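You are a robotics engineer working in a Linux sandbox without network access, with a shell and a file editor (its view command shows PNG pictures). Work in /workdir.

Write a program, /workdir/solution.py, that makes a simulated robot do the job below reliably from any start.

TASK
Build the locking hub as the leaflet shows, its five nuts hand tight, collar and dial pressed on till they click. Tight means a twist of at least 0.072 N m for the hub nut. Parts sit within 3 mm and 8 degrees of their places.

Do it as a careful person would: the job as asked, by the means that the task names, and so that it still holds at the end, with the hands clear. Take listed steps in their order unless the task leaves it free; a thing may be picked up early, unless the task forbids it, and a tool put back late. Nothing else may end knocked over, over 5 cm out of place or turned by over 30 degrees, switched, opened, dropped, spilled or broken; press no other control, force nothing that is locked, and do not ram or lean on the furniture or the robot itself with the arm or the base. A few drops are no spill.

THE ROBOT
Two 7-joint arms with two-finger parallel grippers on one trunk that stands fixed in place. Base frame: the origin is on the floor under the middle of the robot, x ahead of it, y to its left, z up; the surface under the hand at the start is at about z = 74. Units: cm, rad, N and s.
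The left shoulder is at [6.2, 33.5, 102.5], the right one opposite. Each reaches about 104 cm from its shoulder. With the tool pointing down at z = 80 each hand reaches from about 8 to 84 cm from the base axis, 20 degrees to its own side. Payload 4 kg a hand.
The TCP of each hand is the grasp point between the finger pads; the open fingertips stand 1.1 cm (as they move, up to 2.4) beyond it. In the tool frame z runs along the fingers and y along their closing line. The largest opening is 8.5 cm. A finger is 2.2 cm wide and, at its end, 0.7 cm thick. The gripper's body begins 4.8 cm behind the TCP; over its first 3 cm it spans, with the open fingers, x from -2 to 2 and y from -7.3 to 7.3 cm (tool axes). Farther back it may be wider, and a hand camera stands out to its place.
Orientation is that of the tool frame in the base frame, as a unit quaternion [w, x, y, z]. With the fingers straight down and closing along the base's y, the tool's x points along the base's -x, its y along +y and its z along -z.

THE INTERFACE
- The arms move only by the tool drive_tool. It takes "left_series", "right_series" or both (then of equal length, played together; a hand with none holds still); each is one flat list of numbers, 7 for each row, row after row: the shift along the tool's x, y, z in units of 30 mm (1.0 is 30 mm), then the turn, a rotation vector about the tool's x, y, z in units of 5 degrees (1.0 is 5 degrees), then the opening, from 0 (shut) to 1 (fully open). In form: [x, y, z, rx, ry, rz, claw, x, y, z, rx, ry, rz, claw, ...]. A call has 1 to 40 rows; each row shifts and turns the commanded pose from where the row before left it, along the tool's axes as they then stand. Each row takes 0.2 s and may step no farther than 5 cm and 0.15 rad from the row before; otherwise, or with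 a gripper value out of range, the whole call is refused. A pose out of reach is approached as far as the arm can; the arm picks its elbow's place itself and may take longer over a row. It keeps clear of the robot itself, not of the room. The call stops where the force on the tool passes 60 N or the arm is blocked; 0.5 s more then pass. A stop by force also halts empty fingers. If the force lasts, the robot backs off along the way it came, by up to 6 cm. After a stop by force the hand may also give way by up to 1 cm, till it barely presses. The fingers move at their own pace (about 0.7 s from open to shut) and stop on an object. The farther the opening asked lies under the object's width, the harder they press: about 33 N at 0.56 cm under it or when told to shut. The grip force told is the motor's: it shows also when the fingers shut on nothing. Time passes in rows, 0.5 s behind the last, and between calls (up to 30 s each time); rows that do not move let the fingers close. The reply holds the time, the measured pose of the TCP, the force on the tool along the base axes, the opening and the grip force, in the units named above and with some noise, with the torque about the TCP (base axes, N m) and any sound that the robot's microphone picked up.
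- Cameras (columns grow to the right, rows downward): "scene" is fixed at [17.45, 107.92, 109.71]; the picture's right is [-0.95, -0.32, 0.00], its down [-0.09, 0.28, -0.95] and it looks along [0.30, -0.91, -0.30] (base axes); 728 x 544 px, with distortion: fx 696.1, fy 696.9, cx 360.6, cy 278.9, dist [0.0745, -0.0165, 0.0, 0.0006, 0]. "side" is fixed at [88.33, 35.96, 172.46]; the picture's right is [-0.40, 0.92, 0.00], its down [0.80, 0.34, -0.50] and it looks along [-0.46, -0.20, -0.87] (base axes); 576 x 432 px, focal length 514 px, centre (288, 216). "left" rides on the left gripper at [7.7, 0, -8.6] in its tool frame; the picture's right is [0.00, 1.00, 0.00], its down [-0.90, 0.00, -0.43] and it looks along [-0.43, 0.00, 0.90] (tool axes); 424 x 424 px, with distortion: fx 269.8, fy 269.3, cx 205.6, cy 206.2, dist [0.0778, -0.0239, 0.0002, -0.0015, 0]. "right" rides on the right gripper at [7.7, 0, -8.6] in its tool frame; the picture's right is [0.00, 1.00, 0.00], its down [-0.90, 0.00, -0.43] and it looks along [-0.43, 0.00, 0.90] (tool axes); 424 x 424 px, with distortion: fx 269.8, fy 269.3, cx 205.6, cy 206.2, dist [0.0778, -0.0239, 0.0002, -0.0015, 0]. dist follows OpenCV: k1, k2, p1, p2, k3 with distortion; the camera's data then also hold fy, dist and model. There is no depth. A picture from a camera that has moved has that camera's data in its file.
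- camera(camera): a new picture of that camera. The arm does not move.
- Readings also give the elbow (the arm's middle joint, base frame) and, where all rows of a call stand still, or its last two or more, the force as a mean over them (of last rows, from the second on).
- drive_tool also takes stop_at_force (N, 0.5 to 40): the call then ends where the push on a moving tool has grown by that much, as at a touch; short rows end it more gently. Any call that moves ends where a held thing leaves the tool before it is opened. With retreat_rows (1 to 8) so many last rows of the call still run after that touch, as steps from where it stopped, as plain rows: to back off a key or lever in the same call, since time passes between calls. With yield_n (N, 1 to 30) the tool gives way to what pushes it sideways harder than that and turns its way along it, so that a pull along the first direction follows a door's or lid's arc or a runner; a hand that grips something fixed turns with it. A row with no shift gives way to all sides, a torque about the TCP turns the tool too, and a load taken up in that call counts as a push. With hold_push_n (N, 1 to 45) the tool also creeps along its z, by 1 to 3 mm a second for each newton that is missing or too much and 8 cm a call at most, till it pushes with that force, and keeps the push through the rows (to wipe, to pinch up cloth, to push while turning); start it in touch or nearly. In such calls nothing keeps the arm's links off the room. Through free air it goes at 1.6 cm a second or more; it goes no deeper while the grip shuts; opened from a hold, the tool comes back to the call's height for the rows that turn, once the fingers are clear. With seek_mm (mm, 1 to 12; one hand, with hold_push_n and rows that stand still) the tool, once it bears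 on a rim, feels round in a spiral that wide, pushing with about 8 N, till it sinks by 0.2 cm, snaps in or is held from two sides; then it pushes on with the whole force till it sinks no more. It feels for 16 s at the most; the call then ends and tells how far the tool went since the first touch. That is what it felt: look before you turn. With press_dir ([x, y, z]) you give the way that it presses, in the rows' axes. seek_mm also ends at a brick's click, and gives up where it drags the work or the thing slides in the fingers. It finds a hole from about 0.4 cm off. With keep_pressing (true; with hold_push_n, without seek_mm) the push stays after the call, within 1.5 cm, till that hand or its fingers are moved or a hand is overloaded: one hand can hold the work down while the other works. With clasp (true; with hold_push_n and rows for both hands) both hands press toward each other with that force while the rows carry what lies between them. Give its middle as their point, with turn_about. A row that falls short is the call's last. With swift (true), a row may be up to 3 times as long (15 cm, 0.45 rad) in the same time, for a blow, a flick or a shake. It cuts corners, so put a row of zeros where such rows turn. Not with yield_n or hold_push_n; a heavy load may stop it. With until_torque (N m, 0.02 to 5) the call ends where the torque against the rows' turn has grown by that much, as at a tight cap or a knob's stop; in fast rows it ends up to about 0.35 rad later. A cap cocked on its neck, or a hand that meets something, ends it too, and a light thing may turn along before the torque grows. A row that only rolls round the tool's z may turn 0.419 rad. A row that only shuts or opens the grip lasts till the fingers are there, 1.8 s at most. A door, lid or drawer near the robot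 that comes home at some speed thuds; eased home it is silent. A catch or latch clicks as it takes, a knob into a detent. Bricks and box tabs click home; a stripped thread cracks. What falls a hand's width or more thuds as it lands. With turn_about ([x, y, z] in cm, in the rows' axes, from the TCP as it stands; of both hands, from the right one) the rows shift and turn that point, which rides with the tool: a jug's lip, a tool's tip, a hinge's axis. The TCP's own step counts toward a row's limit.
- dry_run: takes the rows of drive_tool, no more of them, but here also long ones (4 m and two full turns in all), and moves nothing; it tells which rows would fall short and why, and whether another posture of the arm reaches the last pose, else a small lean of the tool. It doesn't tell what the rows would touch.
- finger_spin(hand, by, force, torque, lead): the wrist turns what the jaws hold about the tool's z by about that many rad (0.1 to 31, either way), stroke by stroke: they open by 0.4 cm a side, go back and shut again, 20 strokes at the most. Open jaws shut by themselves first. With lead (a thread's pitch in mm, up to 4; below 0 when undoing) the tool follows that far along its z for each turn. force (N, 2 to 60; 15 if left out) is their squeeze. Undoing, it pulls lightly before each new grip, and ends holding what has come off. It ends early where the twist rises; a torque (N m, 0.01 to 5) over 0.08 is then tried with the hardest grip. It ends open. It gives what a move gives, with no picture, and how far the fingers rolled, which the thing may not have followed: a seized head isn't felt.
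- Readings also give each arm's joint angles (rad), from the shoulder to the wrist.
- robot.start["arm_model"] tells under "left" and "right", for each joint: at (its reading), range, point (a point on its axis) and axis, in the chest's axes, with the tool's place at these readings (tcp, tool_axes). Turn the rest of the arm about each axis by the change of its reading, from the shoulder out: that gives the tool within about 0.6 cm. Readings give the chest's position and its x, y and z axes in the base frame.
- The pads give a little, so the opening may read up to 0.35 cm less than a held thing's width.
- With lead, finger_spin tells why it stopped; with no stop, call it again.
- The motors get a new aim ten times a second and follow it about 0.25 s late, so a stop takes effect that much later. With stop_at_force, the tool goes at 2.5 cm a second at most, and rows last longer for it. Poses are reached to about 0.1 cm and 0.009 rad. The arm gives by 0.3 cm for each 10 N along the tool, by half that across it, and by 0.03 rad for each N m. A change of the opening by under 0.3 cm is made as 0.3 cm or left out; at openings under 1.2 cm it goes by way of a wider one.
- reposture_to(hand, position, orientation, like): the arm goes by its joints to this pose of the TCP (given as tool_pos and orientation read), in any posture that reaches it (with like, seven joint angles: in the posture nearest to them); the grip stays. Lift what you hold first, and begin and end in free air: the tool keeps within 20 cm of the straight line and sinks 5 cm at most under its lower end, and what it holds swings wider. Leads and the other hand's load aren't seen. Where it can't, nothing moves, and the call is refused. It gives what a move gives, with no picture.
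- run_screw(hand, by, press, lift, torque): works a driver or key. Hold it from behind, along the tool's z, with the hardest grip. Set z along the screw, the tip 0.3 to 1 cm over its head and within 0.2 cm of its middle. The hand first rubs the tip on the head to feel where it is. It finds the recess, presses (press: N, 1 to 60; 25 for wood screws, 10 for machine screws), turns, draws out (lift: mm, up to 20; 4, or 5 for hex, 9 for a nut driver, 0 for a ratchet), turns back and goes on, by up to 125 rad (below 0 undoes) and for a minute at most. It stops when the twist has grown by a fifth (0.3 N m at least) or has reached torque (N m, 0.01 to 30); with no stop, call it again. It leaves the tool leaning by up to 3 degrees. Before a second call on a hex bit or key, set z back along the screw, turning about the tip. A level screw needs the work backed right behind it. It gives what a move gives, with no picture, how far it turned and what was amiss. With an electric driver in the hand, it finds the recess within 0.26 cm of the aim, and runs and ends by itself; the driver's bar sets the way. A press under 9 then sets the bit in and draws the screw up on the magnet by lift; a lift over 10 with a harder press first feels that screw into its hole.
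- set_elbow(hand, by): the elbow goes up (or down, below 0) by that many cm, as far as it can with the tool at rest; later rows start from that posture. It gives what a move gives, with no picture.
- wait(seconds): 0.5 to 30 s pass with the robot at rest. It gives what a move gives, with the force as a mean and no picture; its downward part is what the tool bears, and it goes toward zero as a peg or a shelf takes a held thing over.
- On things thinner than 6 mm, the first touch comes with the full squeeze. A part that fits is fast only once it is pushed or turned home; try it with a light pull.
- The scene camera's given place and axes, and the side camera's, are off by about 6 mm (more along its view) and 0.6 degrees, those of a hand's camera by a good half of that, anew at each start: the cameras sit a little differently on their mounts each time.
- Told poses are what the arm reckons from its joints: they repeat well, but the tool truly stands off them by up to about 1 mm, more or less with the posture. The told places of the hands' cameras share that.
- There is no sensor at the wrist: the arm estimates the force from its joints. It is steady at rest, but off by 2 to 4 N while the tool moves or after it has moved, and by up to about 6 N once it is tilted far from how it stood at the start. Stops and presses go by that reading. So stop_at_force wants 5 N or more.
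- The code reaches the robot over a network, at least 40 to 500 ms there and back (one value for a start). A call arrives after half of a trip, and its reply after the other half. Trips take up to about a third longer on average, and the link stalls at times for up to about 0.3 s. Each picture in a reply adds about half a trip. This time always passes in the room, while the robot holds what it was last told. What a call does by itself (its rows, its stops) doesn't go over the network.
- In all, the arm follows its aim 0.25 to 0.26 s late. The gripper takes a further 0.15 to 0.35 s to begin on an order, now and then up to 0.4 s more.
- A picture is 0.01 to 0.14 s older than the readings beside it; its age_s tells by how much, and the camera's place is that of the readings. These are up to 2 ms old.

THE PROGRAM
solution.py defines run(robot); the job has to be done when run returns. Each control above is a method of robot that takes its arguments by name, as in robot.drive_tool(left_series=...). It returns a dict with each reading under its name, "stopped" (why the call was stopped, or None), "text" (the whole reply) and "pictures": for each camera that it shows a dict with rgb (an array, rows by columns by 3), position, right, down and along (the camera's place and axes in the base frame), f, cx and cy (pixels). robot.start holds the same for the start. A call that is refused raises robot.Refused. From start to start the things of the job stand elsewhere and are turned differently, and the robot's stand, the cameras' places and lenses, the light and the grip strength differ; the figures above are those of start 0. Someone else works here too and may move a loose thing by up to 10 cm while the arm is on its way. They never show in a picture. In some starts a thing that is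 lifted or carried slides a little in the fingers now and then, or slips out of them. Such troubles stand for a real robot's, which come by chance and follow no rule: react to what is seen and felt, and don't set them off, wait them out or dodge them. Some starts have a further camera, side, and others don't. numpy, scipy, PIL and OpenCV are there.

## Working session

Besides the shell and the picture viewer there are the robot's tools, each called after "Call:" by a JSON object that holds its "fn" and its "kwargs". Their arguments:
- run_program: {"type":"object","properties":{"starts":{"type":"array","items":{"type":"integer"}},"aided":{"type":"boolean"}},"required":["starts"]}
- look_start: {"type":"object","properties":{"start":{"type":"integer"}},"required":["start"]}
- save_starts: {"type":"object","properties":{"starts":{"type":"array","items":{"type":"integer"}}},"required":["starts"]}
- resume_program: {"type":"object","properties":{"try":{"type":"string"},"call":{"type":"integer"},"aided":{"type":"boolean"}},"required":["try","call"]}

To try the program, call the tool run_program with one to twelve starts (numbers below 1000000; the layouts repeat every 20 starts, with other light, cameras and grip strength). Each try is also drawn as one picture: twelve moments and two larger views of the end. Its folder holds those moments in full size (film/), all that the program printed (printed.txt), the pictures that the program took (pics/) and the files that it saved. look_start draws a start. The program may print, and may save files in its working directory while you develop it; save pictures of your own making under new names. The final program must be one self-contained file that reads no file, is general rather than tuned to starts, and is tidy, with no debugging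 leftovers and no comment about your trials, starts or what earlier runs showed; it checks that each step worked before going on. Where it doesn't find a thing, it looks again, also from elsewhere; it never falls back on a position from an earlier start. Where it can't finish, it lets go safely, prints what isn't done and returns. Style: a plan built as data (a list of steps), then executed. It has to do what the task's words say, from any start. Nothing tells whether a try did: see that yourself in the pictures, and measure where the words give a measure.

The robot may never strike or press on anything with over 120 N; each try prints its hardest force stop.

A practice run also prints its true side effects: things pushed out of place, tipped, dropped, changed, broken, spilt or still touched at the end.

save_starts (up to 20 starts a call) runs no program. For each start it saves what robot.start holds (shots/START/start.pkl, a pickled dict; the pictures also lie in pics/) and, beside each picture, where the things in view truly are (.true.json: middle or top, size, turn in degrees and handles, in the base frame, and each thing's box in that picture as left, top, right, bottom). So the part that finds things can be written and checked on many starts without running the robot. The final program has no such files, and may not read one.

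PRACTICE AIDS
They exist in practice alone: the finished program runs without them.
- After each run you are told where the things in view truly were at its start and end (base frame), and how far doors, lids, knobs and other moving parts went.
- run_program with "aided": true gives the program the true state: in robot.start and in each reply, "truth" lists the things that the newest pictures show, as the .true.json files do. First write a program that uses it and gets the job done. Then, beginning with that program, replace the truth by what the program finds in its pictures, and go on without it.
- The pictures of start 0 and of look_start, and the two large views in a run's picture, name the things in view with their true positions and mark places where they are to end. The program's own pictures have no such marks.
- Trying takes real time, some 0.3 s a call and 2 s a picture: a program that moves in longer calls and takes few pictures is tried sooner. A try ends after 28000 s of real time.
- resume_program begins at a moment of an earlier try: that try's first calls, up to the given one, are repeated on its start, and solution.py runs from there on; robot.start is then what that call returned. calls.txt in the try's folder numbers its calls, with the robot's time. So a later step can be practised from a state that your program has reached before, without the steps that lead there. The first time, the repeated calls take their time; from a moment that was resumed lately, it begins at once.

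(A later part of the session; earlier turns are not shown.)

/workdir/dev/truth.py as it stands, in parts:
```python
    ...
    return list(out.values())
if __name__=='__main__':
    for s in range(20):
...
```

```bash
cd /workdir; cat > dev/lib0.py <<'E'
import math, time, os, pickle
import numpy as np, cv2
from scipy.spatial.transform import Rotation as Rot

def quatR(q): return Rot.from_quat([q[1],q[2],q[3],q[0]]).as_matrix()
def Rz(a): return Rot.from_rotvec([0,0,a]).as_matrix()
DOWN=np.diag([-1.,1.,-1.])
def down(yaw=0.,pitch=0.):
    return Rz(yaw)@Rot.from_rotvec([0,pitch,0]).as_matrix()@DOWN
class Arm:
    def __init__(s,robot,name):
        s.robot=robot; s.name=name; s.open=1.0; s.take(robot.start)
    def take(s,r):
        s.r=r; s.p=np.array(r[s.name+'_tool_pos'],float); s.R=quatR(r[s.name+'_orientation']); return r
    def rows(s,p,R,step=4.0,turn=0.13,n=None,opening=None):
        if opening is not None: s.open=opening
        rv=Rot.from_matrix(s.R.T@R).as_rotvec(); d=np.array(p,float)-s.p
        n=n or max(1,int(math.ceil(max(np.linalg.norm(d)/step,np.linalg.norm(rv)/turn))))
        out=[]
        for i in range(n):
            Ri=s.R@Rot.from_rotvec(rv*i/n).as_matrix()
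            out+=list(Ri.T@d/n/3.0)+list(np.degrees(rv/n)/5)+[s.open]
        return [float(x) for x in out]
    def drive(s,rows,**kw):
        return s.take(s.robot.drive_tool(**{s.name+'_series':rows},**kw))
    def go(s,p,R=None,step=4.0,opening=None,**kw):
        R=s.R if R is None else R
        r=s.drive(s.rows(p,R,step,opening=opening),**kw)
        print(s.name,'go',np.round(p,2),'err',np.round(s.p-p,3),np.round(Rot.from_matrix(s.R@R.T).as_rotvec(),4),r['stopped'],'t',r['t'],r[s.name+'_joint angles'],'F',r[s.name+'_wrist_force'], list(r.get('pictures',{})))
        return r
    def pic(s,tag):
        r=s.robot.camera(camera=s.name)
        pickle.dump({k:v for k,v in r.items()},open(tag+'.pkl','wb'))
        return r
E
cat > dev/e1.py <<'E'
def run(robot):
    print(os.getcwd(), os.listdir('.'))
    print([a for a in dir(robot) if not a.startswith('_')])
    print(robot.start.get('truth'))
    L=Arm(robot,'left'); R=Arm(robot,'right')
    t=time.time()
    r=L.go([48,10,100],down()); print(r['text']); print(r.keys()); print(time.time()-t)
    r=L.pic('a0'); print(r['text']); print(r.keys()); print(time.time()-t)
    print(r.get('truth'))
    # leaflet
    for k,(y) in enumerate([28,16,4]):
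        L.go([62,y,103],down(0,-0.35)); L.pic('leaf%d'%k)
    for k,(y) in enumerate([4,16,28]):
        L.go([59,y,91],down(0,-0.25)); L.pic('leafb%d'%k)
    L.go([55,10,100],down())
    for k,yaw in enumerate([0,-0.8,-1.57,0.8]):
        L.go([47.5,10,94],down(yaw)); L.pic('hub%d'%k)
    L.go([47.5,10,94],down(0))
    for k,(x,y,z) in enumerate([(60.9,12.1,84),(55.7,35.8,86),(39.7,52.8,84),(34.4,37.8,82),(40.3,23.1,81)]):
        L.go([L.p[0],L.p[1],95],down(0));L.go([x,y,95],down(0)); L.go([x,y,z],down(0)); L.pic('part%d'%k)
    L.go([40,30,100],down(0))
    for k,(x,y,z) in enumerate([(31,-28,83),(50.1,-20.1,84),(55.1,-16.9,84),(51.8,-29.3,80)]):
        R.go([R.p[0],R.p[1],90],down(0));R.go([x,y,90],down(0)); R.go([x,y,z],down(0)); R.pic('rpart%d'%k)
    print(time.time()-t)
E
cat dev/lib0.py dev/e1.py > solution.py
```

```text
(no output)
```

Call:
{"fn": "run_program", "kwargs": {"starts": [0], "aided": true}}

```text
start 0: the program ran to its end; ended at 69 s after 61 calls; force stops 0; side effects: none; picture: runs/002_start0/film.png
truly, at the start (base frame, cm): thrust washer middle [55.1, -16.9, 77.2], turned -63.0 degrees; drive gear middle [60.9, 12.1, 75.2], turned -173.0 degrees; clutch ring middle [34.4, 37.8, 74.7], turned 159.0 degrees; hub body middle [55.7, 35.8, 75.7], turned 162.0 degrees; hub cover middle [39.7, 52.8, 74.6], turned 25.0 degrees; stud spacer middle [45.6, -11.2, 77.2], turned -63.0 degrees; stud spacer middle [47.8, -15.6, 77.2], turned -63.0 degrees; stud spacer middle [50.1, -20.1, 77.2], turned -63.0 degrees; stud spacer middle [50.6, -7.3, 77.2], turned -63.0 degrees; stud spacer middle [52.5, -11.2, 77.2], turned -63.0 degrees; retaining collar middle [40.3, 23.1, 74.4], turned -145.0 degrees; hub nut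 middle [38.3, -2.9, 74.6], turned 174.0 degrees; hub nut middle [26.9, -15.3, 74.6], turned 177.0 degrees; hub nut middle [62.5, -8.1, 74.6], turned 95.0 degrees; hub nut middle [38.0, 16.8, 74.6], turned -98.0 degrees; hub nut middle [51.8, -29.3, 74.6], turned 157.0 degrees
truly, at the end (base frame, cm): thrust washer middle [55.1, -16.9, 77.2], turned -63.0 degrees; drive gear middle [60.9, 12.1, 75.2], turned -173.0 degrees; clutch ring middle [34.4, 37.8, 74.7], turned 159.0 degrees; hub body middle [55.7, 35.8, 75.7], turned 162.0 degrees; hub cover middle [39.7, 52.8, 74.6], turned 25.0 degrees; stud spacer middle [45.6, -11.2, 77.2], turned -63.0 degrees; stud spacer middle [47.8, -15.6, 77.2], turned -63.0 degrees; stud spacer middle [50.1, -20.1, 77.2], turned -63.0 degrees; stud spacer middle [50.6, -7.3, 77.2], turned -63.0 degrees; stud spacer middle [52.5, -11.2, 77.2], turned -63.0 degrees; retaining collar middle [40.3, 23.1, 74.4], turned -145.0 degrees; hub nut middle [38.3, -2.9, 74.6], turned 174.0 degrees; hub nut middle [26.9, -15.3, 74.6], turned 177.0 degrees; hub nut middle [62.5, -8.1, 74.6], turned 95.0 degrees; hub nut middle [38.0, 16.8, 74.6], turned -98.0 degrees; hub nut middle [51.8, -29.3, 74.6], turned 157.0 degrees
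  0.002] None t 47.6 [-1.152, 0.979, -1.922, 2.093, 0.894, 1.538, 2.103] F [-1.8, -0.5, -1.1] []
left go [40.3 23.1 95. ] err [ 0.09  0.08 -0.07] [0.006 0.002 0.002] None t 49.8 [-0.627, 0.89, -1.672, 1.901, 0.894, 1.447, 1.876] F [0.3, -0.5, 0.9] []
left go [40.3 23.1 81. ] err [-0.03 -0.03  0.01] [0.    0.004 0.004] None t 51.9 [-0.525, 1.077, -1.4, 2.096, 1.199, 1.196, 1.684] F [-2.1, 0.8, 0.0] []
left go [ 40  30 100] err [-0.01  0.    0.01] [-0.006 -0.002 -0.006] None t 54.0 [-0.874, 0.852, -1.812, 1.847, 0.817, 1.56, 2.089] F [0.0, -0.1, 1.7] []
right go [ 39.84 -22.98  90.  ] err [-0.05  0.07 -0.03] [0.    0.    0.002] None t 55.5 [-0.48, 0.538, -1.079, 2.005, 0.588, 0.951, 2.243] F [0.4, -0.2, 0.2] []
right go [ 31 -28  90] err [ 0.06 -0.05 -0.07] [ 0.002 -0.004  0.002] None t 56.9 [-0.859, 0.354, -1.288, 2.279, 0.476, 0.815, 2.393] F [1.3, -0.1, -1.0] []
right go [ 31 -28  83] err [-0.02  0.03  0.05] [ 0.002  0.004 -0.006] None t 57.9 [-0.539, 0.492, -0.958, 2.388, 0.756, 0.595, 2.114] F [1.7, -0.5, -0.2] []
right go [ 30.98 -27.97  90.  ] err [-0.04  0.01  0.03] [-0.002 -0.004  0.004] None t 59.0 [-0.859, 0.346, -1.29, 2.281, 0.468, 0.815, 2.398] F [0.2, 0.9, -0.6] []
right go [ 50.1 -20.1  90. ] err [ 0.11  0.04 -0.09] [0.    0.006 0.002] None t 60.8 [-0.298, 0.728, -0.969, 1.655, 0.649, 1.122, 2.292] F [0.7, 0.7, -0.5] []
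right go [ 50.1 -20.1  84. ] err [-0.04 -0.13 -0.03] [ 0.     0.    -0.006] None t 61.8 [-0.262, 0.799, -0.892, 1.738, 0.74, 0.976, 2.215] F [0.0, -1.5, -0.3] []
right go [ 50.06 -20.23  90.  ] err [-0.03  0.06  0.08] [ 0.    -0.002 -0.004] None t 63.0 [-0.302, 0.714, -0.967, 1.669, 0.648, 1.11, 2.286] F [0.6, -0.7, 0.1] []
right go [ 55.1 -16.9  90. ] err [-0.07 -0.03 -0.12] [-0.002  0.002  0.004] None t 64.2 [-0.176, 0.815, -0.922, 1.456, 0.67, 1.208, 2.311] F [1.4, 0.0, 0.2] []
right go [ 55.1 -16.9  84. ] err [0.03 0.09 0.04] [-0.002  0.002  0.004] None t 65.2 [-0.154, 0.888, -0.866, 1.52, 0.733, 1.084, 2.26] F [-0.5, -1.1, 0.3] []
right go [ 55.13 -16.81  90.  ] err [-0.03 -0.09  0.08] [ 0.    -0.006 -0.008] None t 66.3 [-0.175, 0.806, -0.915, 1.457, 0.663, 1.199, 2.304] F [1.2, -0.2, -0.8] []
right go [ 51.8 -29.3  90. ] err [ 0.08  0.01 -0.11] [0.006 0.002 0.004] None t 67.7 [-0.506, 0.726, -0.97, 1.66, 0.649, 1.114, 2.498] F [1.7, 0.1, 0.7] []
right go [ 51.8 -29.3  80. ] err [-0.01 -0.01 -0.05] [-0.004  0.     0.002] None t 69.3 [-0.436, 0.867, -0.85, 1.77, 0.824, 0.902, 2.356] F [1.0, -0.1, 0.6] []
74.38156771659851
```

```bash
cd /workdir; ls runs/002_start0 runs/002_start0/*/ | head -120; head -c 7000 runs/002_start0/printed.txt; head -20 runs/002_start0/calls.txt
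```

```text
runs/002_start0:
a0.pkl
calls.txt
film
film.png
hub0.pkl
hub1.pkl
hub2.pkl
hub3.pkl
leaf0.pkl
leaf1.pkl
leaf2.pkl
leafb0.pkl
leafb1.pkl
leafb2.pkl
part0.pkl
part1.pkl
part2.pkl
part3.pkl
part4.pkl
pics
printed.txt
rpart0.pkl
rpart1.pkl
rpart2.pkl
rpart3.pkl
solution.py

runs/002_start0/film/:
00_0s.png
01_6s.png
02_11s.png
03_25s.png
04_30s.png
05_36s.png
06_41s.png
07_46s.png
08_52s.png
09_63s.png
10_69s.png
11_69s.png

runs/002_start0/pics/:
000_left.json
000_left.png
000_right.json
000_right.png
000_scene.json
000_scene.png
000_side.json
000_side.png
002_left.json
002_left.png
004_left.json
004_left.png
007_left.json
007_left.png
009_left.json
009_left.png
011_left.json
011_left.png
014_left.json
014_left.png
016_left.json
016_left.png
019_left.json
019_left.png
022_left.json
022_left.png
024_left.json
024_left.png
027_left.json
027_left.png
033_left.json
033_left.png
038_left.json
038_left.png
043_left.json
043_left.png
048_left.json
048_left.png
053_left.json
053_left.png
059_right.json
059_right.png
063_right.json
063_right.png
068_right.json
068_right.png
073_right.json
073_right.png
/workdir/runs/002_start0 ['.link', 'solution.py', 'printed.txt', 'pics']
['Refused', 'start']
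[{'name': 'thrust washer', 'centre': [55.1, -16.9, 77.2], 'size': [5.2, 5.2, 0.4], 'yaw': -63.0, 'tilt': 0, 'foot_top_z': [77.0, 77.4]}, {'name': 'drive gear', 'centre': [60.9, 12.1, 75.2], 'size': [5.6, 5.6, 2.4], 'yaw': -173.0, 'tilt': 0, 'foot_top_z': [74.0, 76.4]}, {'name': 'clutch ring', 'centre': [34.4, 37.8, 74.7], 'size': [6.4, 6.4, 1.4], 'yaw': 159.0, 'tilt': 0, 'foot_top_z': [74.0, 75.4]}, {'name': 'hub body', 'centre': [55.7, 35.8, 75.7], 'size': [10.7, 10.8, 3.4], 'yaw': 162.0, 'tilt': 0, 'foot_top_z': [74.0, 77.4]}, {'name': 'hub cover', 'centre': [39.7, 52.8, 74.6], 'size': [10.7, 10.8, 1.2], 'yaw': 25.0, 'tilt': 0, 'foot_top_z': [74.0, 75.2]}, {'name': 'stud spacer', 'centre': [45.6, -11.2, 77.2], 'size': [1.7, 1.6, 0.5], 'yaw': -63.0, 'tilt': 0, 'foot_top_z': [77.0, 77.5]}, {'name': 'stud spacer', 'centre': [47.8, -15.6, 77.2], 'size': [1.7, 1.6, 0.5], 'yaw': -63.0, 'tilt': 0, 'foot_top_z': [77.0, 77.5]}, {'name': 'stud spacer', 'centre': [50.1, -20.1, 77.2], 'size': [1.7, 1.6, 0.5], 'yaw': -63.0, 'tilt': 0, 'foot_top_z': [77.0, 77.5]}, {'name': 'stud spacer', 'centre': [50.6, -7.3, 77.2], 'size': [1.7, 1.6, 0.5], 'yaw': -63.0, 'tilt': 0, 'foot_top_z': [77.0, 77.5]}, {'name': 'stud spacer', 'centre': [52.5, -11.2, 77.2], 'size': [1.7, 1.6, 0.5], 'yaw': -63.0, 'tilt': 0, 'foot_top_z': [77.0, 77.5]}, {'name': 'retaining collar', 'centre': [40.3, 23.1, 74.4], 'size': [3.8, 3.8, 0.8], 'yaw': -145.0, 'tilt': 0, 'foot_top_z': [74.0, 74.8]}, {'name': 'hub nut', 'centre': [38.3, -2.9, 74.6], 'size': [1.6, 1.5, 1.3], 'yaw': 174.0, 'tilt': 0, 'foot_top_z': [74.0, 75.3]}, {'name': 'hub nut', 'centre': [26.9, -15.3, 74.6], 'size': [1.6, 1.5, 1.3], 'yaw': 177.0, 'tilt': 0, 'foot_top_z': [74.0, 75.3]}, {'name': 'hub nut', 'centre': [62.5, -8.1, 74.6], 'size': [1.6, 1.5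, 1.3], 'yaw': 95.0, 'tilt': 0, 'foot_top_z': [74.0, 75.3]}, {'name': 'hub nut', 'centre': [38.0, 16.8, 74.6], 'size': [1.6, 1.5, 1.3], 'yaw': -98.0, 'tilt': 0, 'foot_top_z': [74.0, 75.3]}, {'name': 'hub nut', 'centre': [51.8, -29.3, 74.6], 'size': [1.6, 1.5, 1.3], 'yaw': 157.0, 'tilt': 0, 'foot_top_z': [74.0, 75.3]}]
left go [ 48  10 100] err [-0.02  0.   -0.01] [0.    0.002 0.   ] None t 1.2 [0.253, 0.475, -0.387, 1.428, 0.182, 1.276, 2.487] F [-1.4, -1.1, -0.5] []
t: 1.2
left_tool_pos: [47.98, 10.0, 99.99]
left_orientation: [-0.001, 0.0, 1.0, 0.0]
left_wrist_force: [-1.4, -1.1, -0.5]
left_ft_torque: [0.39, -0.27, 0.07]
left_finger_gap: 8.51
left_grip_force: 0.0
left_joint angles: [0.253, 0.475, -0.387, 1.428, 0.182, 1.276, 2.487]
left_elbow: [24.51, 28.8, 139.98]
right_tool_pos: [39.84, -22.98, 109.48]
right_orientation: [0.001, -0.001, 1.0, 0.0]
right_wrist_force: [1.3, -0.1, 0.0]
right_ft_torque: [-0.04, 0.2, 0.0]
right_finger_gap: 8.51
right_grip_force: 0.1
right_joint angles: [-0.714, 0.319, -1.333, 1.573, 0.312, 1.492, 2.51]
right_elbow: [14.89, -42.0, 142.6]
left joints allow a turn about the tool's z of: [1.396, -6.283]
chest position: [0.01, -0.0, 102.49]
chest axes: [[1.0, 0.0, 0.0], [0.0, 1.0, 0.0], [0.0, 0.0, 1.0]]
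dict_keys(['stopped', 'text', 't', 'left_tool_pos', 'left_orientation', 'left_wrist_force', 'left_ft_torque', 'left_finger_gap', 'left_grip_force', 'left_joint angles', 'left_elbow', 'right_tool_pos', 'right_orientation', 'right_wrist_force', 'right_ft_torque', 'right_finger_gap', 'right_grip_force', 'right_joint angles', 'right_elbow', "left joints allow a turn about the tool's z of", 'chest position', 'chest axes', 'truth', 'pictures'])
1.2855567932128906
taken
dict_keys(['stopped', 'text', 'taken', 'truth', 'pictures'])
1.8324930667877197
[{'name': 'thrust washer', 'centre': [55.1, -16.9, 77.2], 'size': [5.2, 5.2, 0.4], 'yaw': -63.0, 'tilt': 0, 'foot_top_z': [77.0, 77.4]}, {'name': 'drive gear', 'centre': [60.9, 12.1, 75.2], 'size': [5.6, 5.6, 2.4], 'yaw': -173.0, 'tilt': 0, 'foot_top_z': [74.0, 76.4]}, {'name': 'clutch ring', 'centre': [34.4, 37.8, 74.7], 'size': [6.4, 6.4, 1.4], 'yaw': 159.0, 'tilt': 0, 'foot_top_z': [74.0, 75.4]}, {'name': 'hub body', 'centre': [55.7, 35.8, 75.7], 'size': [10.7, 10.8, 3.4], 'yaw': 162.0, 'tilt': 0, 'foot_top_z': [74.0, 77.4]}, {'name': 'hub cover', 'centre': [39.7, 52.8, 74.6], 'size': [10.7, 10.8, 1.2], 'yaw': 25.0, 'tilt': 0, 'foot_top_z': [74.0, 75.2]}, {'name': 'stud spacer', 'centre': [45.6, -11.2, 77.2], 'size': [1.7, 1.6, 0.5], 'yaw': -63.0, 'tilt': 0, 'foot_top_z': [77.0, 77.5]}, {'name': 'stud spacer', 'centre': [47.8, -15.6, 77.2], 'size': [1.7, 1.6, 0.5], 'yaw': -63.0, 'tilt': 0, 'foot_top_z': [77.0, 77.5]}, {'name': 'stud spacer', 'centre': [50.1, -20.1, 77.2], 'size': [1.7, 1.6, 0.5], 'yaw': -63.0, 'tilt': 0, 'foot_top_z': [77.0, 77.5]}, {'name': 'stud spacer', 'centre': [50.6, -7.3, 77.2], 'size': [1.7, 1.6, 0.5], 'yaw': -63.0, 'tilt': 0, 'foot_top_z': [77.0, 77.5]}, {'name': 'stud spacer', 'centre': [52.5, -11.2, 77.2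], 'size': [1.7, 1.6, 0.5], 'yaw': -63.0, 'tilt': 0, 'foot_top_z': [77.0, 77.5]}, {'name': 'retaining collar', 'centre': [40.3, 23.1, 74.4], 'size': [3.8, 3.8, 0.8], 'yaw': -145.0, 'tilt': 0, 'foot_top_z': [74.0, 74.8]}, {'name': 'hub nut', 'centre': [38.3, -2.9, 74.6], 'size': [1.6, 1.5, 1.3], 'yaw': 174.0, 'tilt': 0, 'foot_top_z': [74.0, 75.3]}, {'name': 'hub nut', 'centre': [26.9, -15.3, 74.6], 'size': [1.6, 1.5, 1.3], 'yaw': 177.0, 'tilt': 0, 'foot_top_z': [74.0, 75.3]}, {'name': 'hub nut', 'centre': [62.5, -8.1, 74.6], 'size': [1.6, 1.5, 1.3], 'yaw': 95.0, 'tilt': 0, 'foot_top_z': [74.0, 75.3]}, {'name': 'hub nut', 'centre': [38.0, 16.8, 74.6], 'size': [1.6, 1.5, 1.3], 'yaw': -98.0, 'tilt': 0, 'foot_top_z': [74.0, 75.3]}, {'name': 'hub nut', 'centre': [51.8, -29.3, 74.6], 'size': [1.6, 1.5, 1.3], 'yaw': 157.0, 'tilt': 0, 'foot_top_z': [74.0, 75.3]}]
left go [ 62  28 103] err [ 0.02 -0.07  0.08] [-0.0016 -0.0017 -0.0023] None t 3.9 [-0.127, 0.407, -0.347, 1.484, 0.241, 0.934, 2.862] F [-0.4, 1.0, -0.5] []
left go [ 62  16 103] err [-0.01  0.09 -0.03] [-0.001   0.0003  0.0059] None t 6.0 [0.166, 0.468, -0.3, 1.386, 0.326, 1.002, 2.588] F [-1.3, 0.8, 1.3] []
left go [ 62   4 103] err [-0.05 -0.02 -0.03] [ 0.0023  0.0023 -0.0016] None t 7.7 [0.414, 0.599, -0.29, 1.166, 0.405, 1.136, 2.388] F [-1.1, -1.1, -0.8] []
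left go [59  4 91] err [ 0.14  0.05 -0.09] [-0.002  -0.0007 -0.0002] None t 10.2 [0.412, 0.688, -0.267, 1.381, 0.393, 0.913, 2.325] F [-1.5, 1.1, 0.1] []
left go [59 16 91] err [-0.13 -0.03  0.1 ] [-0.002  -0.0047 -0.0002] None t 11.5 [0.157, 0.576, -0.312, 1.595, 0.379, 0.789, 2.498] F [-1.7, 0.1, 0.4] []
left go [59 28 91] err [ 0.11 -0.04  0.08] [ 0.0042  0.0055 -0.0015] None t 13.0 [-0.12, 0.534, -0.346, 1.674, 0.323, 0.74, 2.77] F [0.0, -0.1, 0.5] []
left go [ 55  10 100] err [-0.07  0.05 -0.01] [ 0.004 -0.006  0.004] None t 14.9 [0.225, 0.623, -0.41, 1.185, 0.246, 1.379, 2.527] F [-1.1, 0.1, -1.1] []
left go [47.5 10.  94. ] err [ 0.04 -0.06 -0.01] [ 0.     0.002 -0.006] None t 16.1 [0.243, 0.527, -0.401 1.2 s drive_tool
2 1.3 s camera
3 3.9 s drive_tool
4 3.9 s camera
5 6.0 s drive_tool
6 6.1 s camera
7 7.7 s drive_tool
8 7.8 s camera
9 10.2 s drive_tool
10 10.3 s camera
11 11.5 s drive_tool
12 11.6 s camera
13 13.0 s drive_tool
14 13.1 s camera
15 14.9 s drive_tool
16 16.1 s drive_tool
17 16.2 s camera
18 18.2 s drive_tool
19 18.3 s camera
20 20.5 s drive_tool
```

```bash
cd /workdir; cat > dev/mont.py <<'E'
import sys,cv2,pickle,numpy as np
def load(f):
    if f.endswith('.pkl'):
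        r=pickle.load(open(f,'rb')); return list(r['pictures'].values())[0]['rgb'][:,:,::-1].copy()
    return cv2.imread(f)
def mont(ims,cols):
    h=max(i.shape[0] for i in ims); w=max(i.shape[1] for i in ims)
    ims=[cv2.copyMakeBorder(i,0,h-i.shape[0],0,w-i.shape[1],0) for i in ims]
    while len(ims)%cols: ims.append(np.zeros_like(ims[0]))
    return np.vstack([np.hstack(ims[i:i+cols]) for i in range(0,len(ims),cols)])
if __name__=='__main__':
    out,cols,s=sys.argv[1],int(sys.argv[2]),float(sys.argv[3]); fs=sys.argv[4:]
    crop=None;rot=False
    if fs[0]=='rot': rot=True; fs=fs[1:]
    if fs[0].startswith('c='): crop=list(map(int,fs[0][2:].split(','))); fs=fs[1:]
    ims=[]
    for f in fs:
        im=load(f)
        if crop: im=im[crop[1]:crop[3],crop[0]:crop[2]]
        if rot: im=im[::-1,::-1]
        im=cv2.resize(im,None,fx=s,fy=s,interpolation=cv2.INTER_CUBIC if s>1 else cv2.INTER_AREA)
        cv2.putText(im,f.split('/')[-1][:-4],(3,12),0,0.45,(0,255,255),1)
        ims.append(im)
    cv2.imwrite(out,mont(ims,cols))
E
cd runs/002_start0; python3 ../../dev/mont.py ../../dev/a.png 3 1.5 rot leaf2.pkl leaf1.pkl leaf0.pkl leafb0.pkl leafb1.pkl leafb2.pkl;  python3 ../../dev/mont.py ../../dev/b.png 2 1.8 hub?.pkl; python3 ../../dev/mont.py ../../dev/c.png 3 1.3 part?.pkl rpart?.pkl
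```

```text
(no output)
```

View /workdir/dev/a.png

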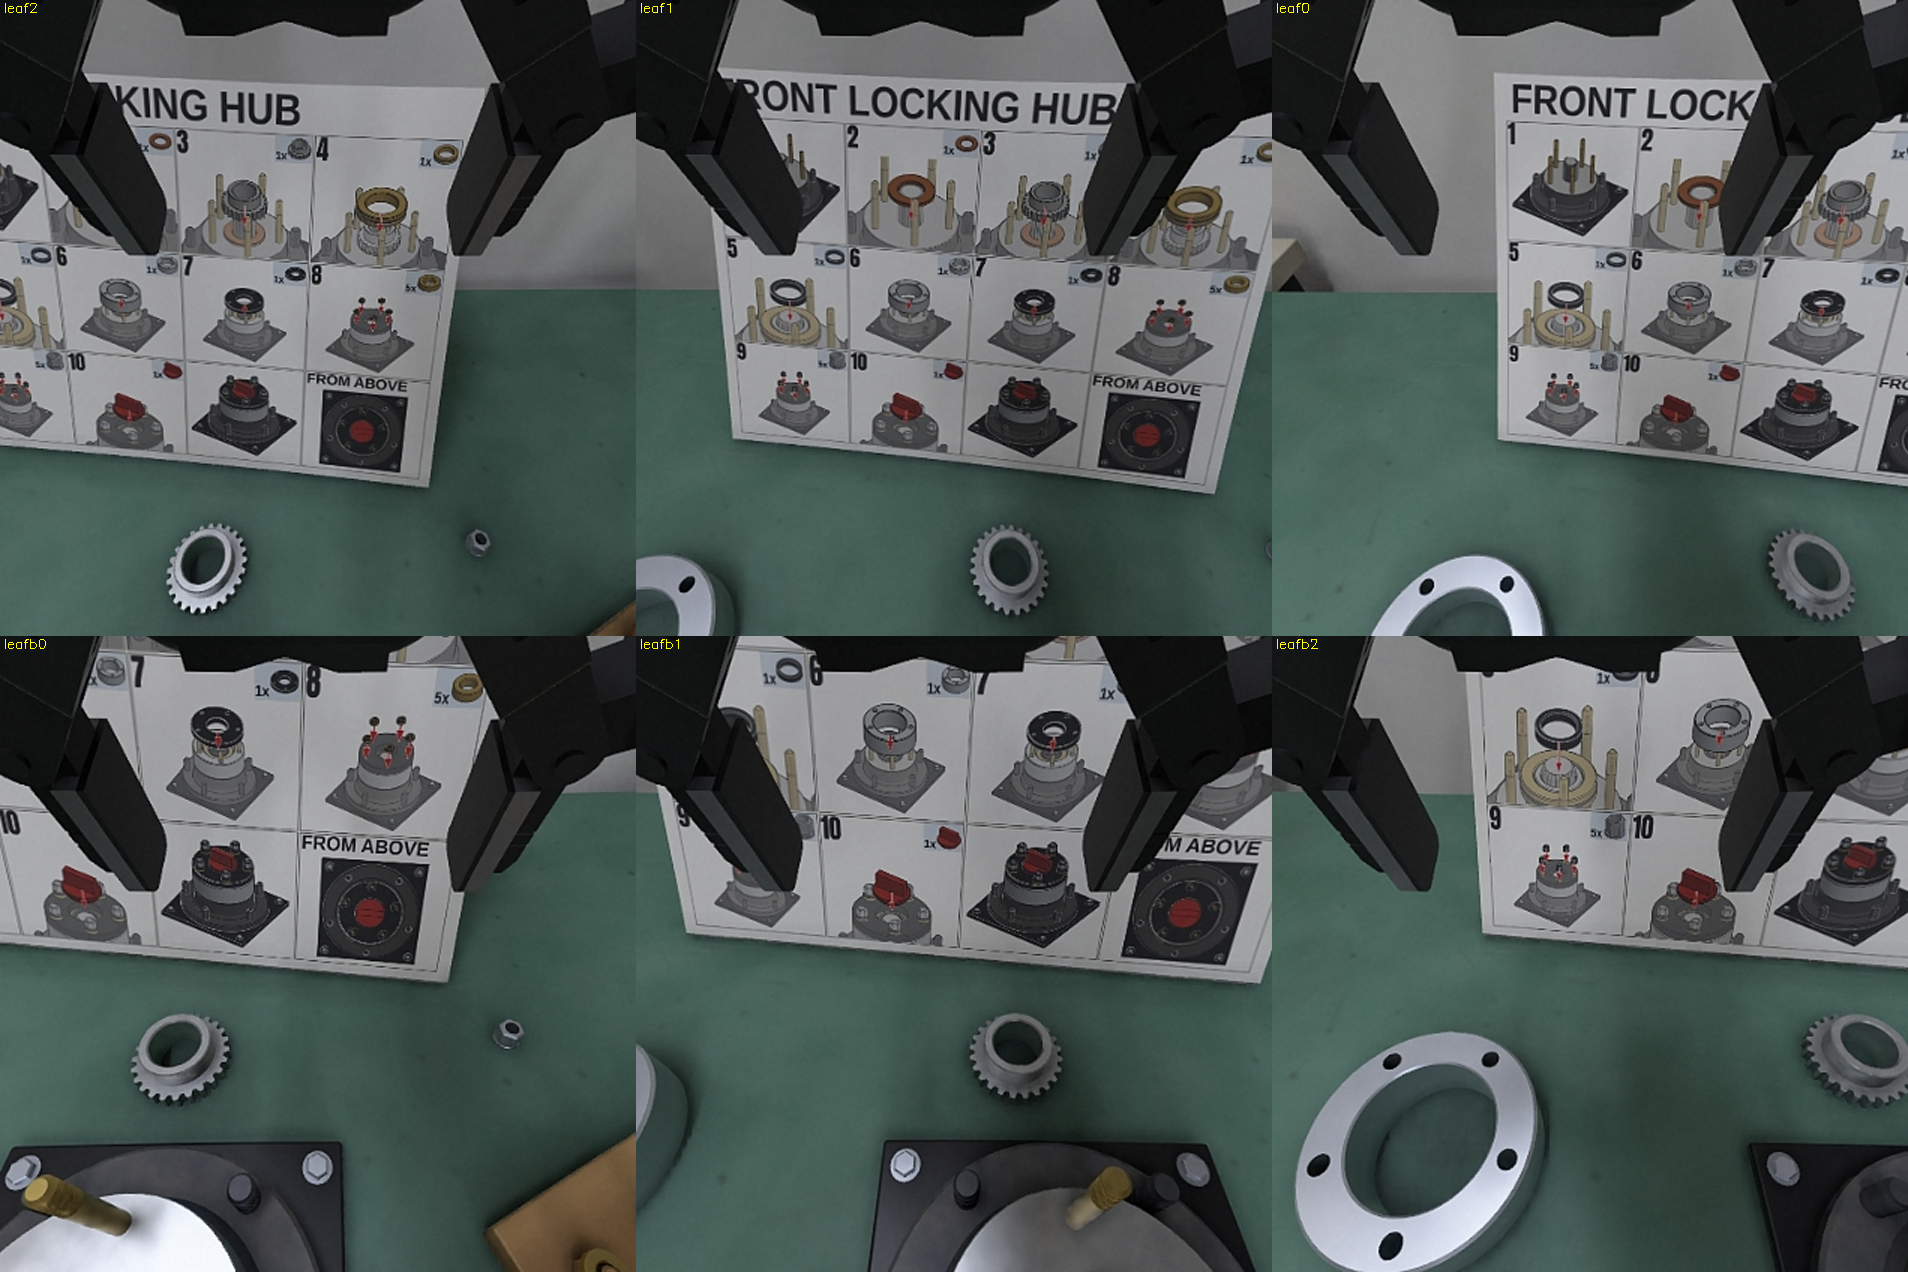

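View /workdir/dev/b.png

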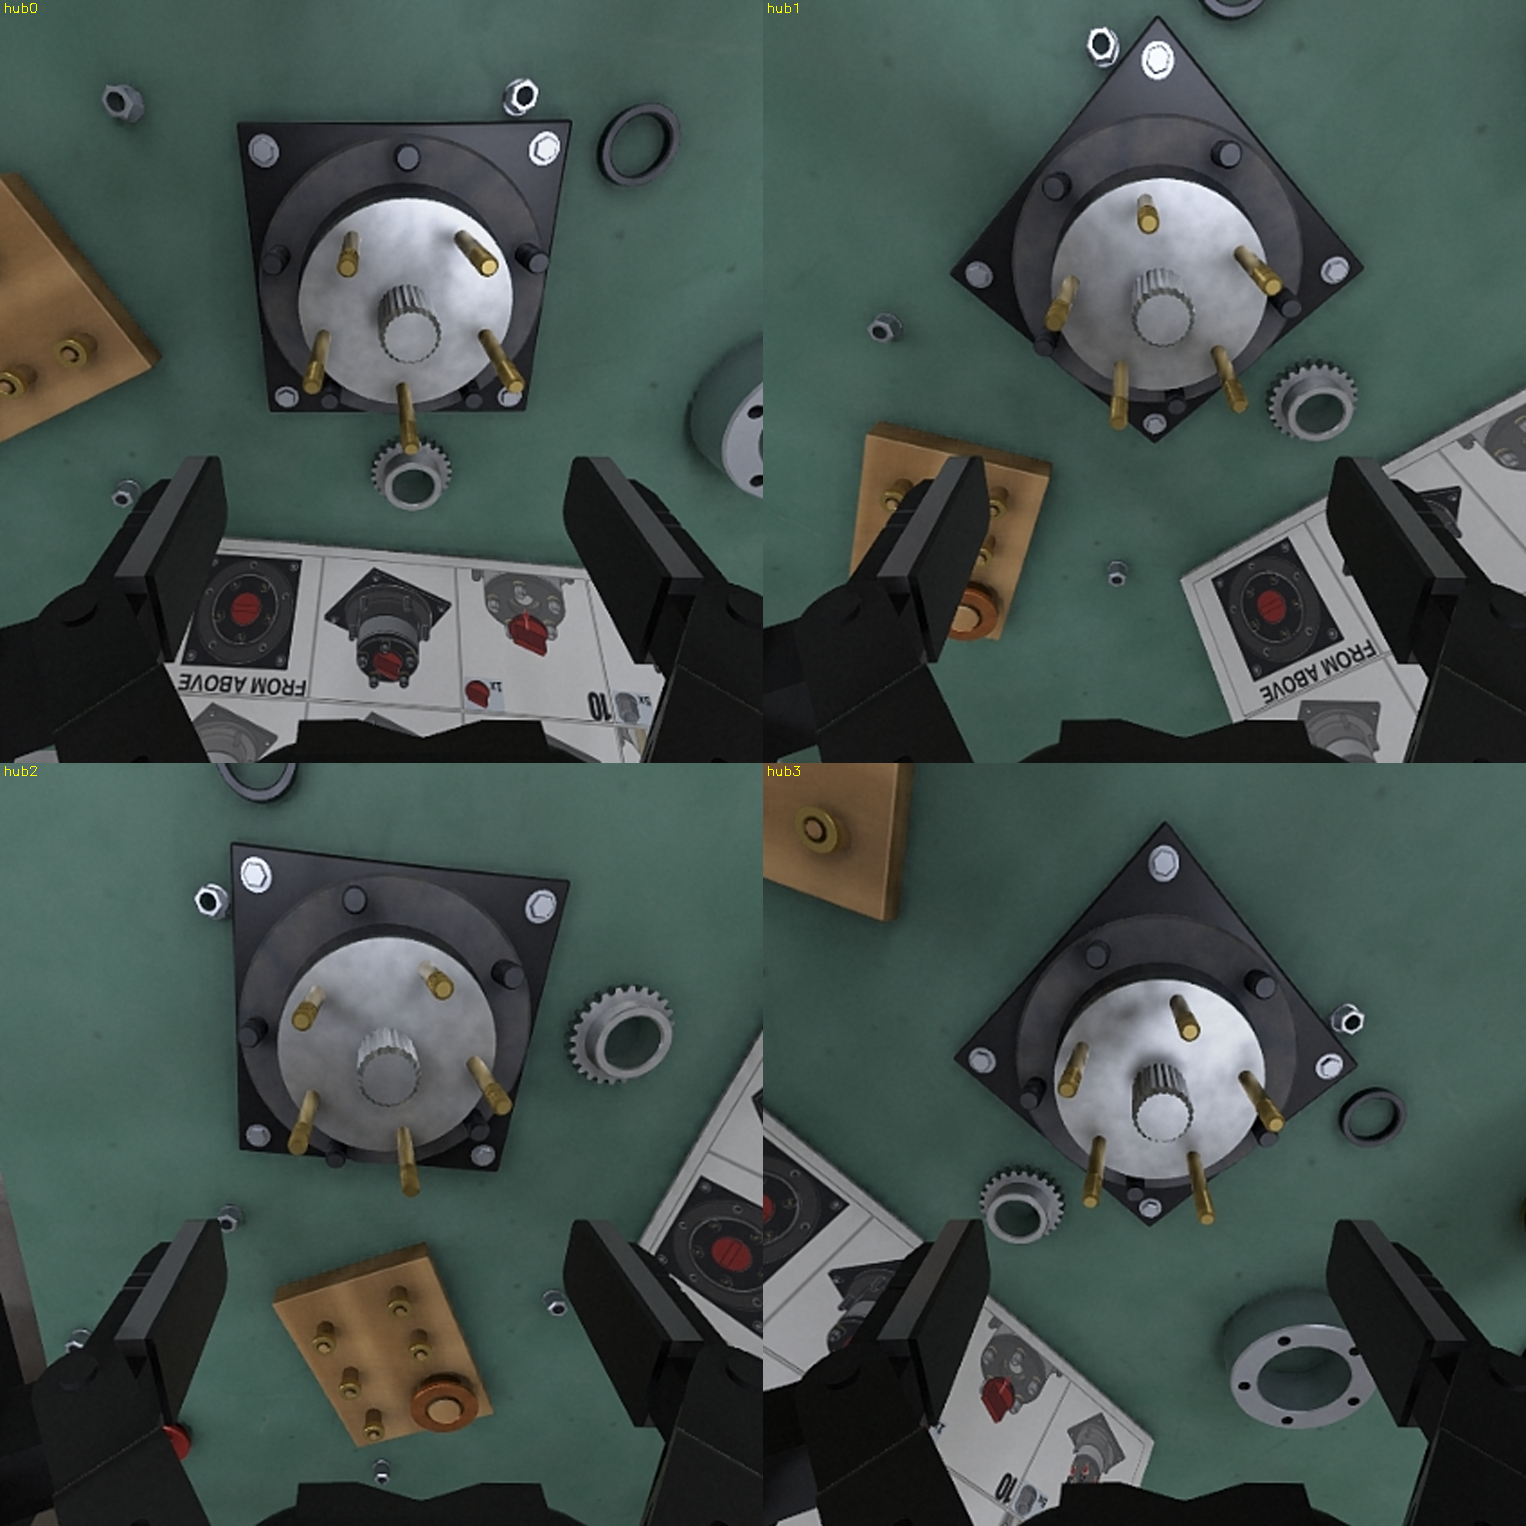

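View /workdir/dev/c.png

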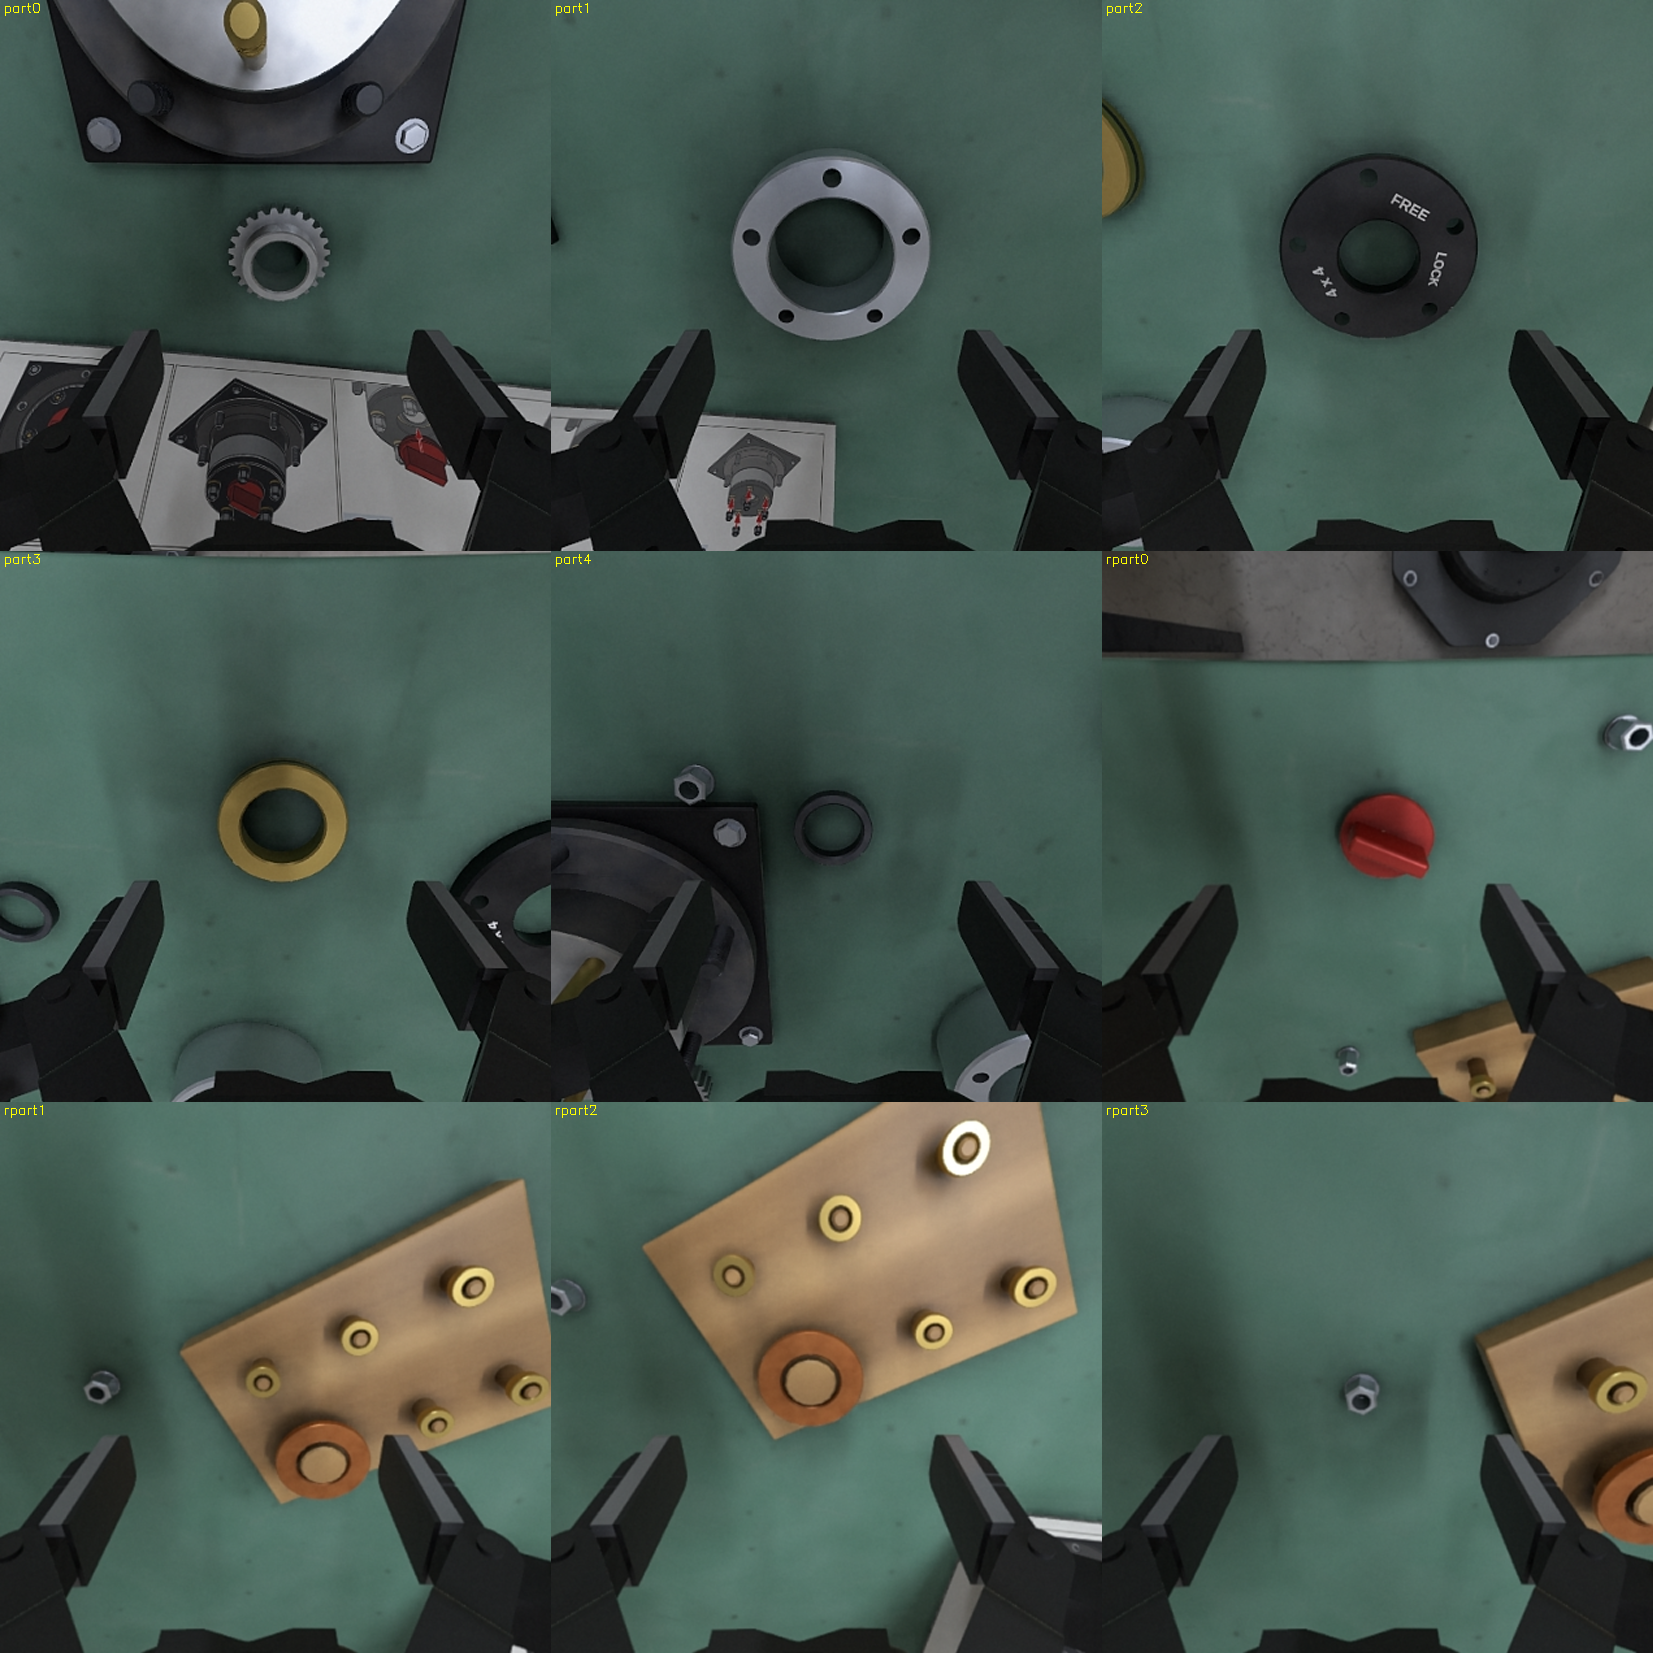

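```bash
cd /workdir; cat > dev/geo.py <<'E'
import numpy as np, cv2, pickle
def loadpic(f):
    r=pickle.load(open(f,'rb')); return list(r['pictures'].values())[0]
def KD(p):
    K=np.array([[p['f'],0,p['cx']],[0,p.get('fy',p['f']),p['cy']],[0,0,1.]]); return K,np.array(p.get('dist',np.zeros(5)),float)
def ray(p,uv):
    K,D=KD(p); n=cv2.undistortPoints(np.array(uv,float).reshape(-1,1,2),K,D).reshape(-1,2)
    d=n[:,:1]*p['right']+n[:,1:]*p['down']+p['along']; return d/np.linalg.norm(d,axis=1,keepdims=True)
def proj(p,X):
    K,D=KD(p); X=np.array(X,float).reshape(-1,3)-p['position']
    c=np.stack([X@p['right'],X@p['down'],X@p['along']],1)
    return cv2.projectPoints(c,np.zeros(3),np.zeros(3),K,D)[0].reshape(-1,2)
def tri(obs):
    A=np.zeros((3,3));b=np.zeros(3)
    for p,uv in obs:
        d=ray(p,uv)[0];M=np.eye(3)-np.outer(d,d);A+=M;b+=M@p['position']
    X=np.linalg.solve(A,b); return X,[np.round(proj(p,X)[0]-uv,1) for p,uv in obs]
def onz(p,uv,z):
    d=ray(p,uv); return p['position']+d*((z-p['position'][2])/d[:,2])[:,None]
def ortho(p,c,half,res,z):
    n=int(2*half/res); g=(np.arange(n)+.5)*res-half
    X,Y=np.meshgrid(-g,-g,indexing='ij')
    P=np.stack([X+c[0],Y+c[1],np.full_like(X,z)],-1).reshape(-1,3)
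    uv=proj(p,P).reshape(n,n,2).astype(np.float32)
    return cv2.remap(p['rgb'],uv[...,0],uv[...,1],cv2.INTER_CUBIC)
E
cd dev; python3 - <<'E'
from geo import *
D='../runs/002_start0/'
b0,b1,b2=[loadpic(D+f'leafb{i}.pkl') for i in range(3)]
def u(x,y,col,row): return (423-((x-636*col)/1.5-0.17),423-((y-636*row)/1.5-0.17))
print(tri([(b0,u(369,913,0,1)),(b1,u(1184,914,1,1))]))
print(tri([(b0,u(222,860,0,1)),(b1,u(1037,861,1,1)),(b2,u(1860,857,2,1))]))
print(tri([(b0,u(218,725,0,1)),(b1,u(1054,729,1,1))]))
print(tri([(b0,u(82,886,0,1)),(b1,u(893,887,1,1)),(b2,u(1698,886,2,1))]))
h=[loadpic(D+f'hub{i}.pkl') for i in range(4)]
def v(x,y,i): return ((x-763*(i%2))/1.8-.22,(y-763*(i//2))/1.8-.22)
for name,pts in dict(s0=[(411,446),(1240,406),(503,1106),(1090,1201)],s1=[(516,386),(1273,286),(443,987),(1207,1219)],s2=[(489,266),(1149,222),(301,1021),(1277,1124)],s3=[(348,268),(1055,321),(298,1147),(1189,1032)],s4=[(312,385),(1119,422),(411,1189),(1068,1089)],shaft=[(412,337),(1166,320),(389,1079),(1164,1116)]).items():
    print(name,tri([(h[i],v(*pts[i],i)) for i in range(4)]))
E
```

```text
(array([69.73381908,  1.06745065, 78.30072319]), [array([ 0. , -0.6]), array([-0. ,  0.6])])
(array([72.30267863, 10.92828057, 80.74558886]), [array([-0.1, -0.2]), array([ 0.3, -0.2]), array([-0.2,  0.4])])
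(array([76.24985741, 10.42863539, 87.38841753]), [array([-0. , -0.4]), array([-0. ,  0.4])])
(array([72.2027837 , 20.96980232, 78.57107075]), [array([-0.2,  0.4]), array([ 0.3, -0.4]), array([-0.2,  0. ])])
s0 (array([51.96901637, 11.40687289, 85.20014444]), [array([-2.5,  2.7]), array([-3.4, -2.4]), array([-5.7, -5.2]), array([-4.5,  5.5])])
s1 (array([48.97249199, 15.49137976, 85.30103922]), [array([-2.8,  2. ]), array([-3.6, -2.3]), array([-6.6, -5.4]), array([-5. ,  5.3])])
s2 (array([44.15344903, 13.91191838, 85.28243758]), [array([-3.6,  2.3]), array([-4.7, -2.3]), array([-7.5, -5.8]), array([-7. ,  6.1])])
s3 (array([44.20499048,  8.86157427, 85.12145658]), [array([-3.6,  2. ]), array([-3.9, -1.7]), array([-6.2, -4.9]), array([-6.7,  7.1])])
s4 (array([49.00779457,  7.31152029, 85.04823571]), [array([-2.6,  2. ]), array([-3.4, -2.3]), array([-5.1, -4.7]), array([-5.9,  6.6])])
shaft (array([47.66011366, 11.42302221, 83.2004894 ]), [array([-3.2,  1.9]), array([-4.4, -2.4]), array([-5.5, -5. ]), array([-5.6,  6.7])])
```

```bash
cd /workdir; cat > dev/e2.py <<'E'
def run(robot):
    L=Arm(robot,'left')
    a,b,c=np.array([69.73,1.07,78.3]),np.array([76.25,10.43,87.39]),np.array([72.2,20.97,78.57])
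    n=np.cross(b-a,c-a); n/=np.linalg.norm(n); n*=np.sign(n[2]); print(n)
    z=-n; y=np.cross([0,0,1.],z); y/=np.linalg.norm(y); x=np.cross(y,z); R=np.stack([x,y,z],1); print(R)
    L.go([55,3,104],R)
    pts=[a,[71.5,11,79.5],c,[76.25,10.43,87.39],[75.0,0.5,87.39]]
    for k,p in enumerate(pts):
        cam=np.array(p)+12*n-1.5*x
        tcp=cam-7.7*x+8.6*z
        L.go(tcp+(4*n+[0,0,4] if k==0 else 0),R); L.go(tcp,R); L.pic('leaf%d'%k)
    L.go(tcp+8*n,R)
E
cat dev/lib0.py dev/e2.py > solution.py
```

```text
(no output)
```

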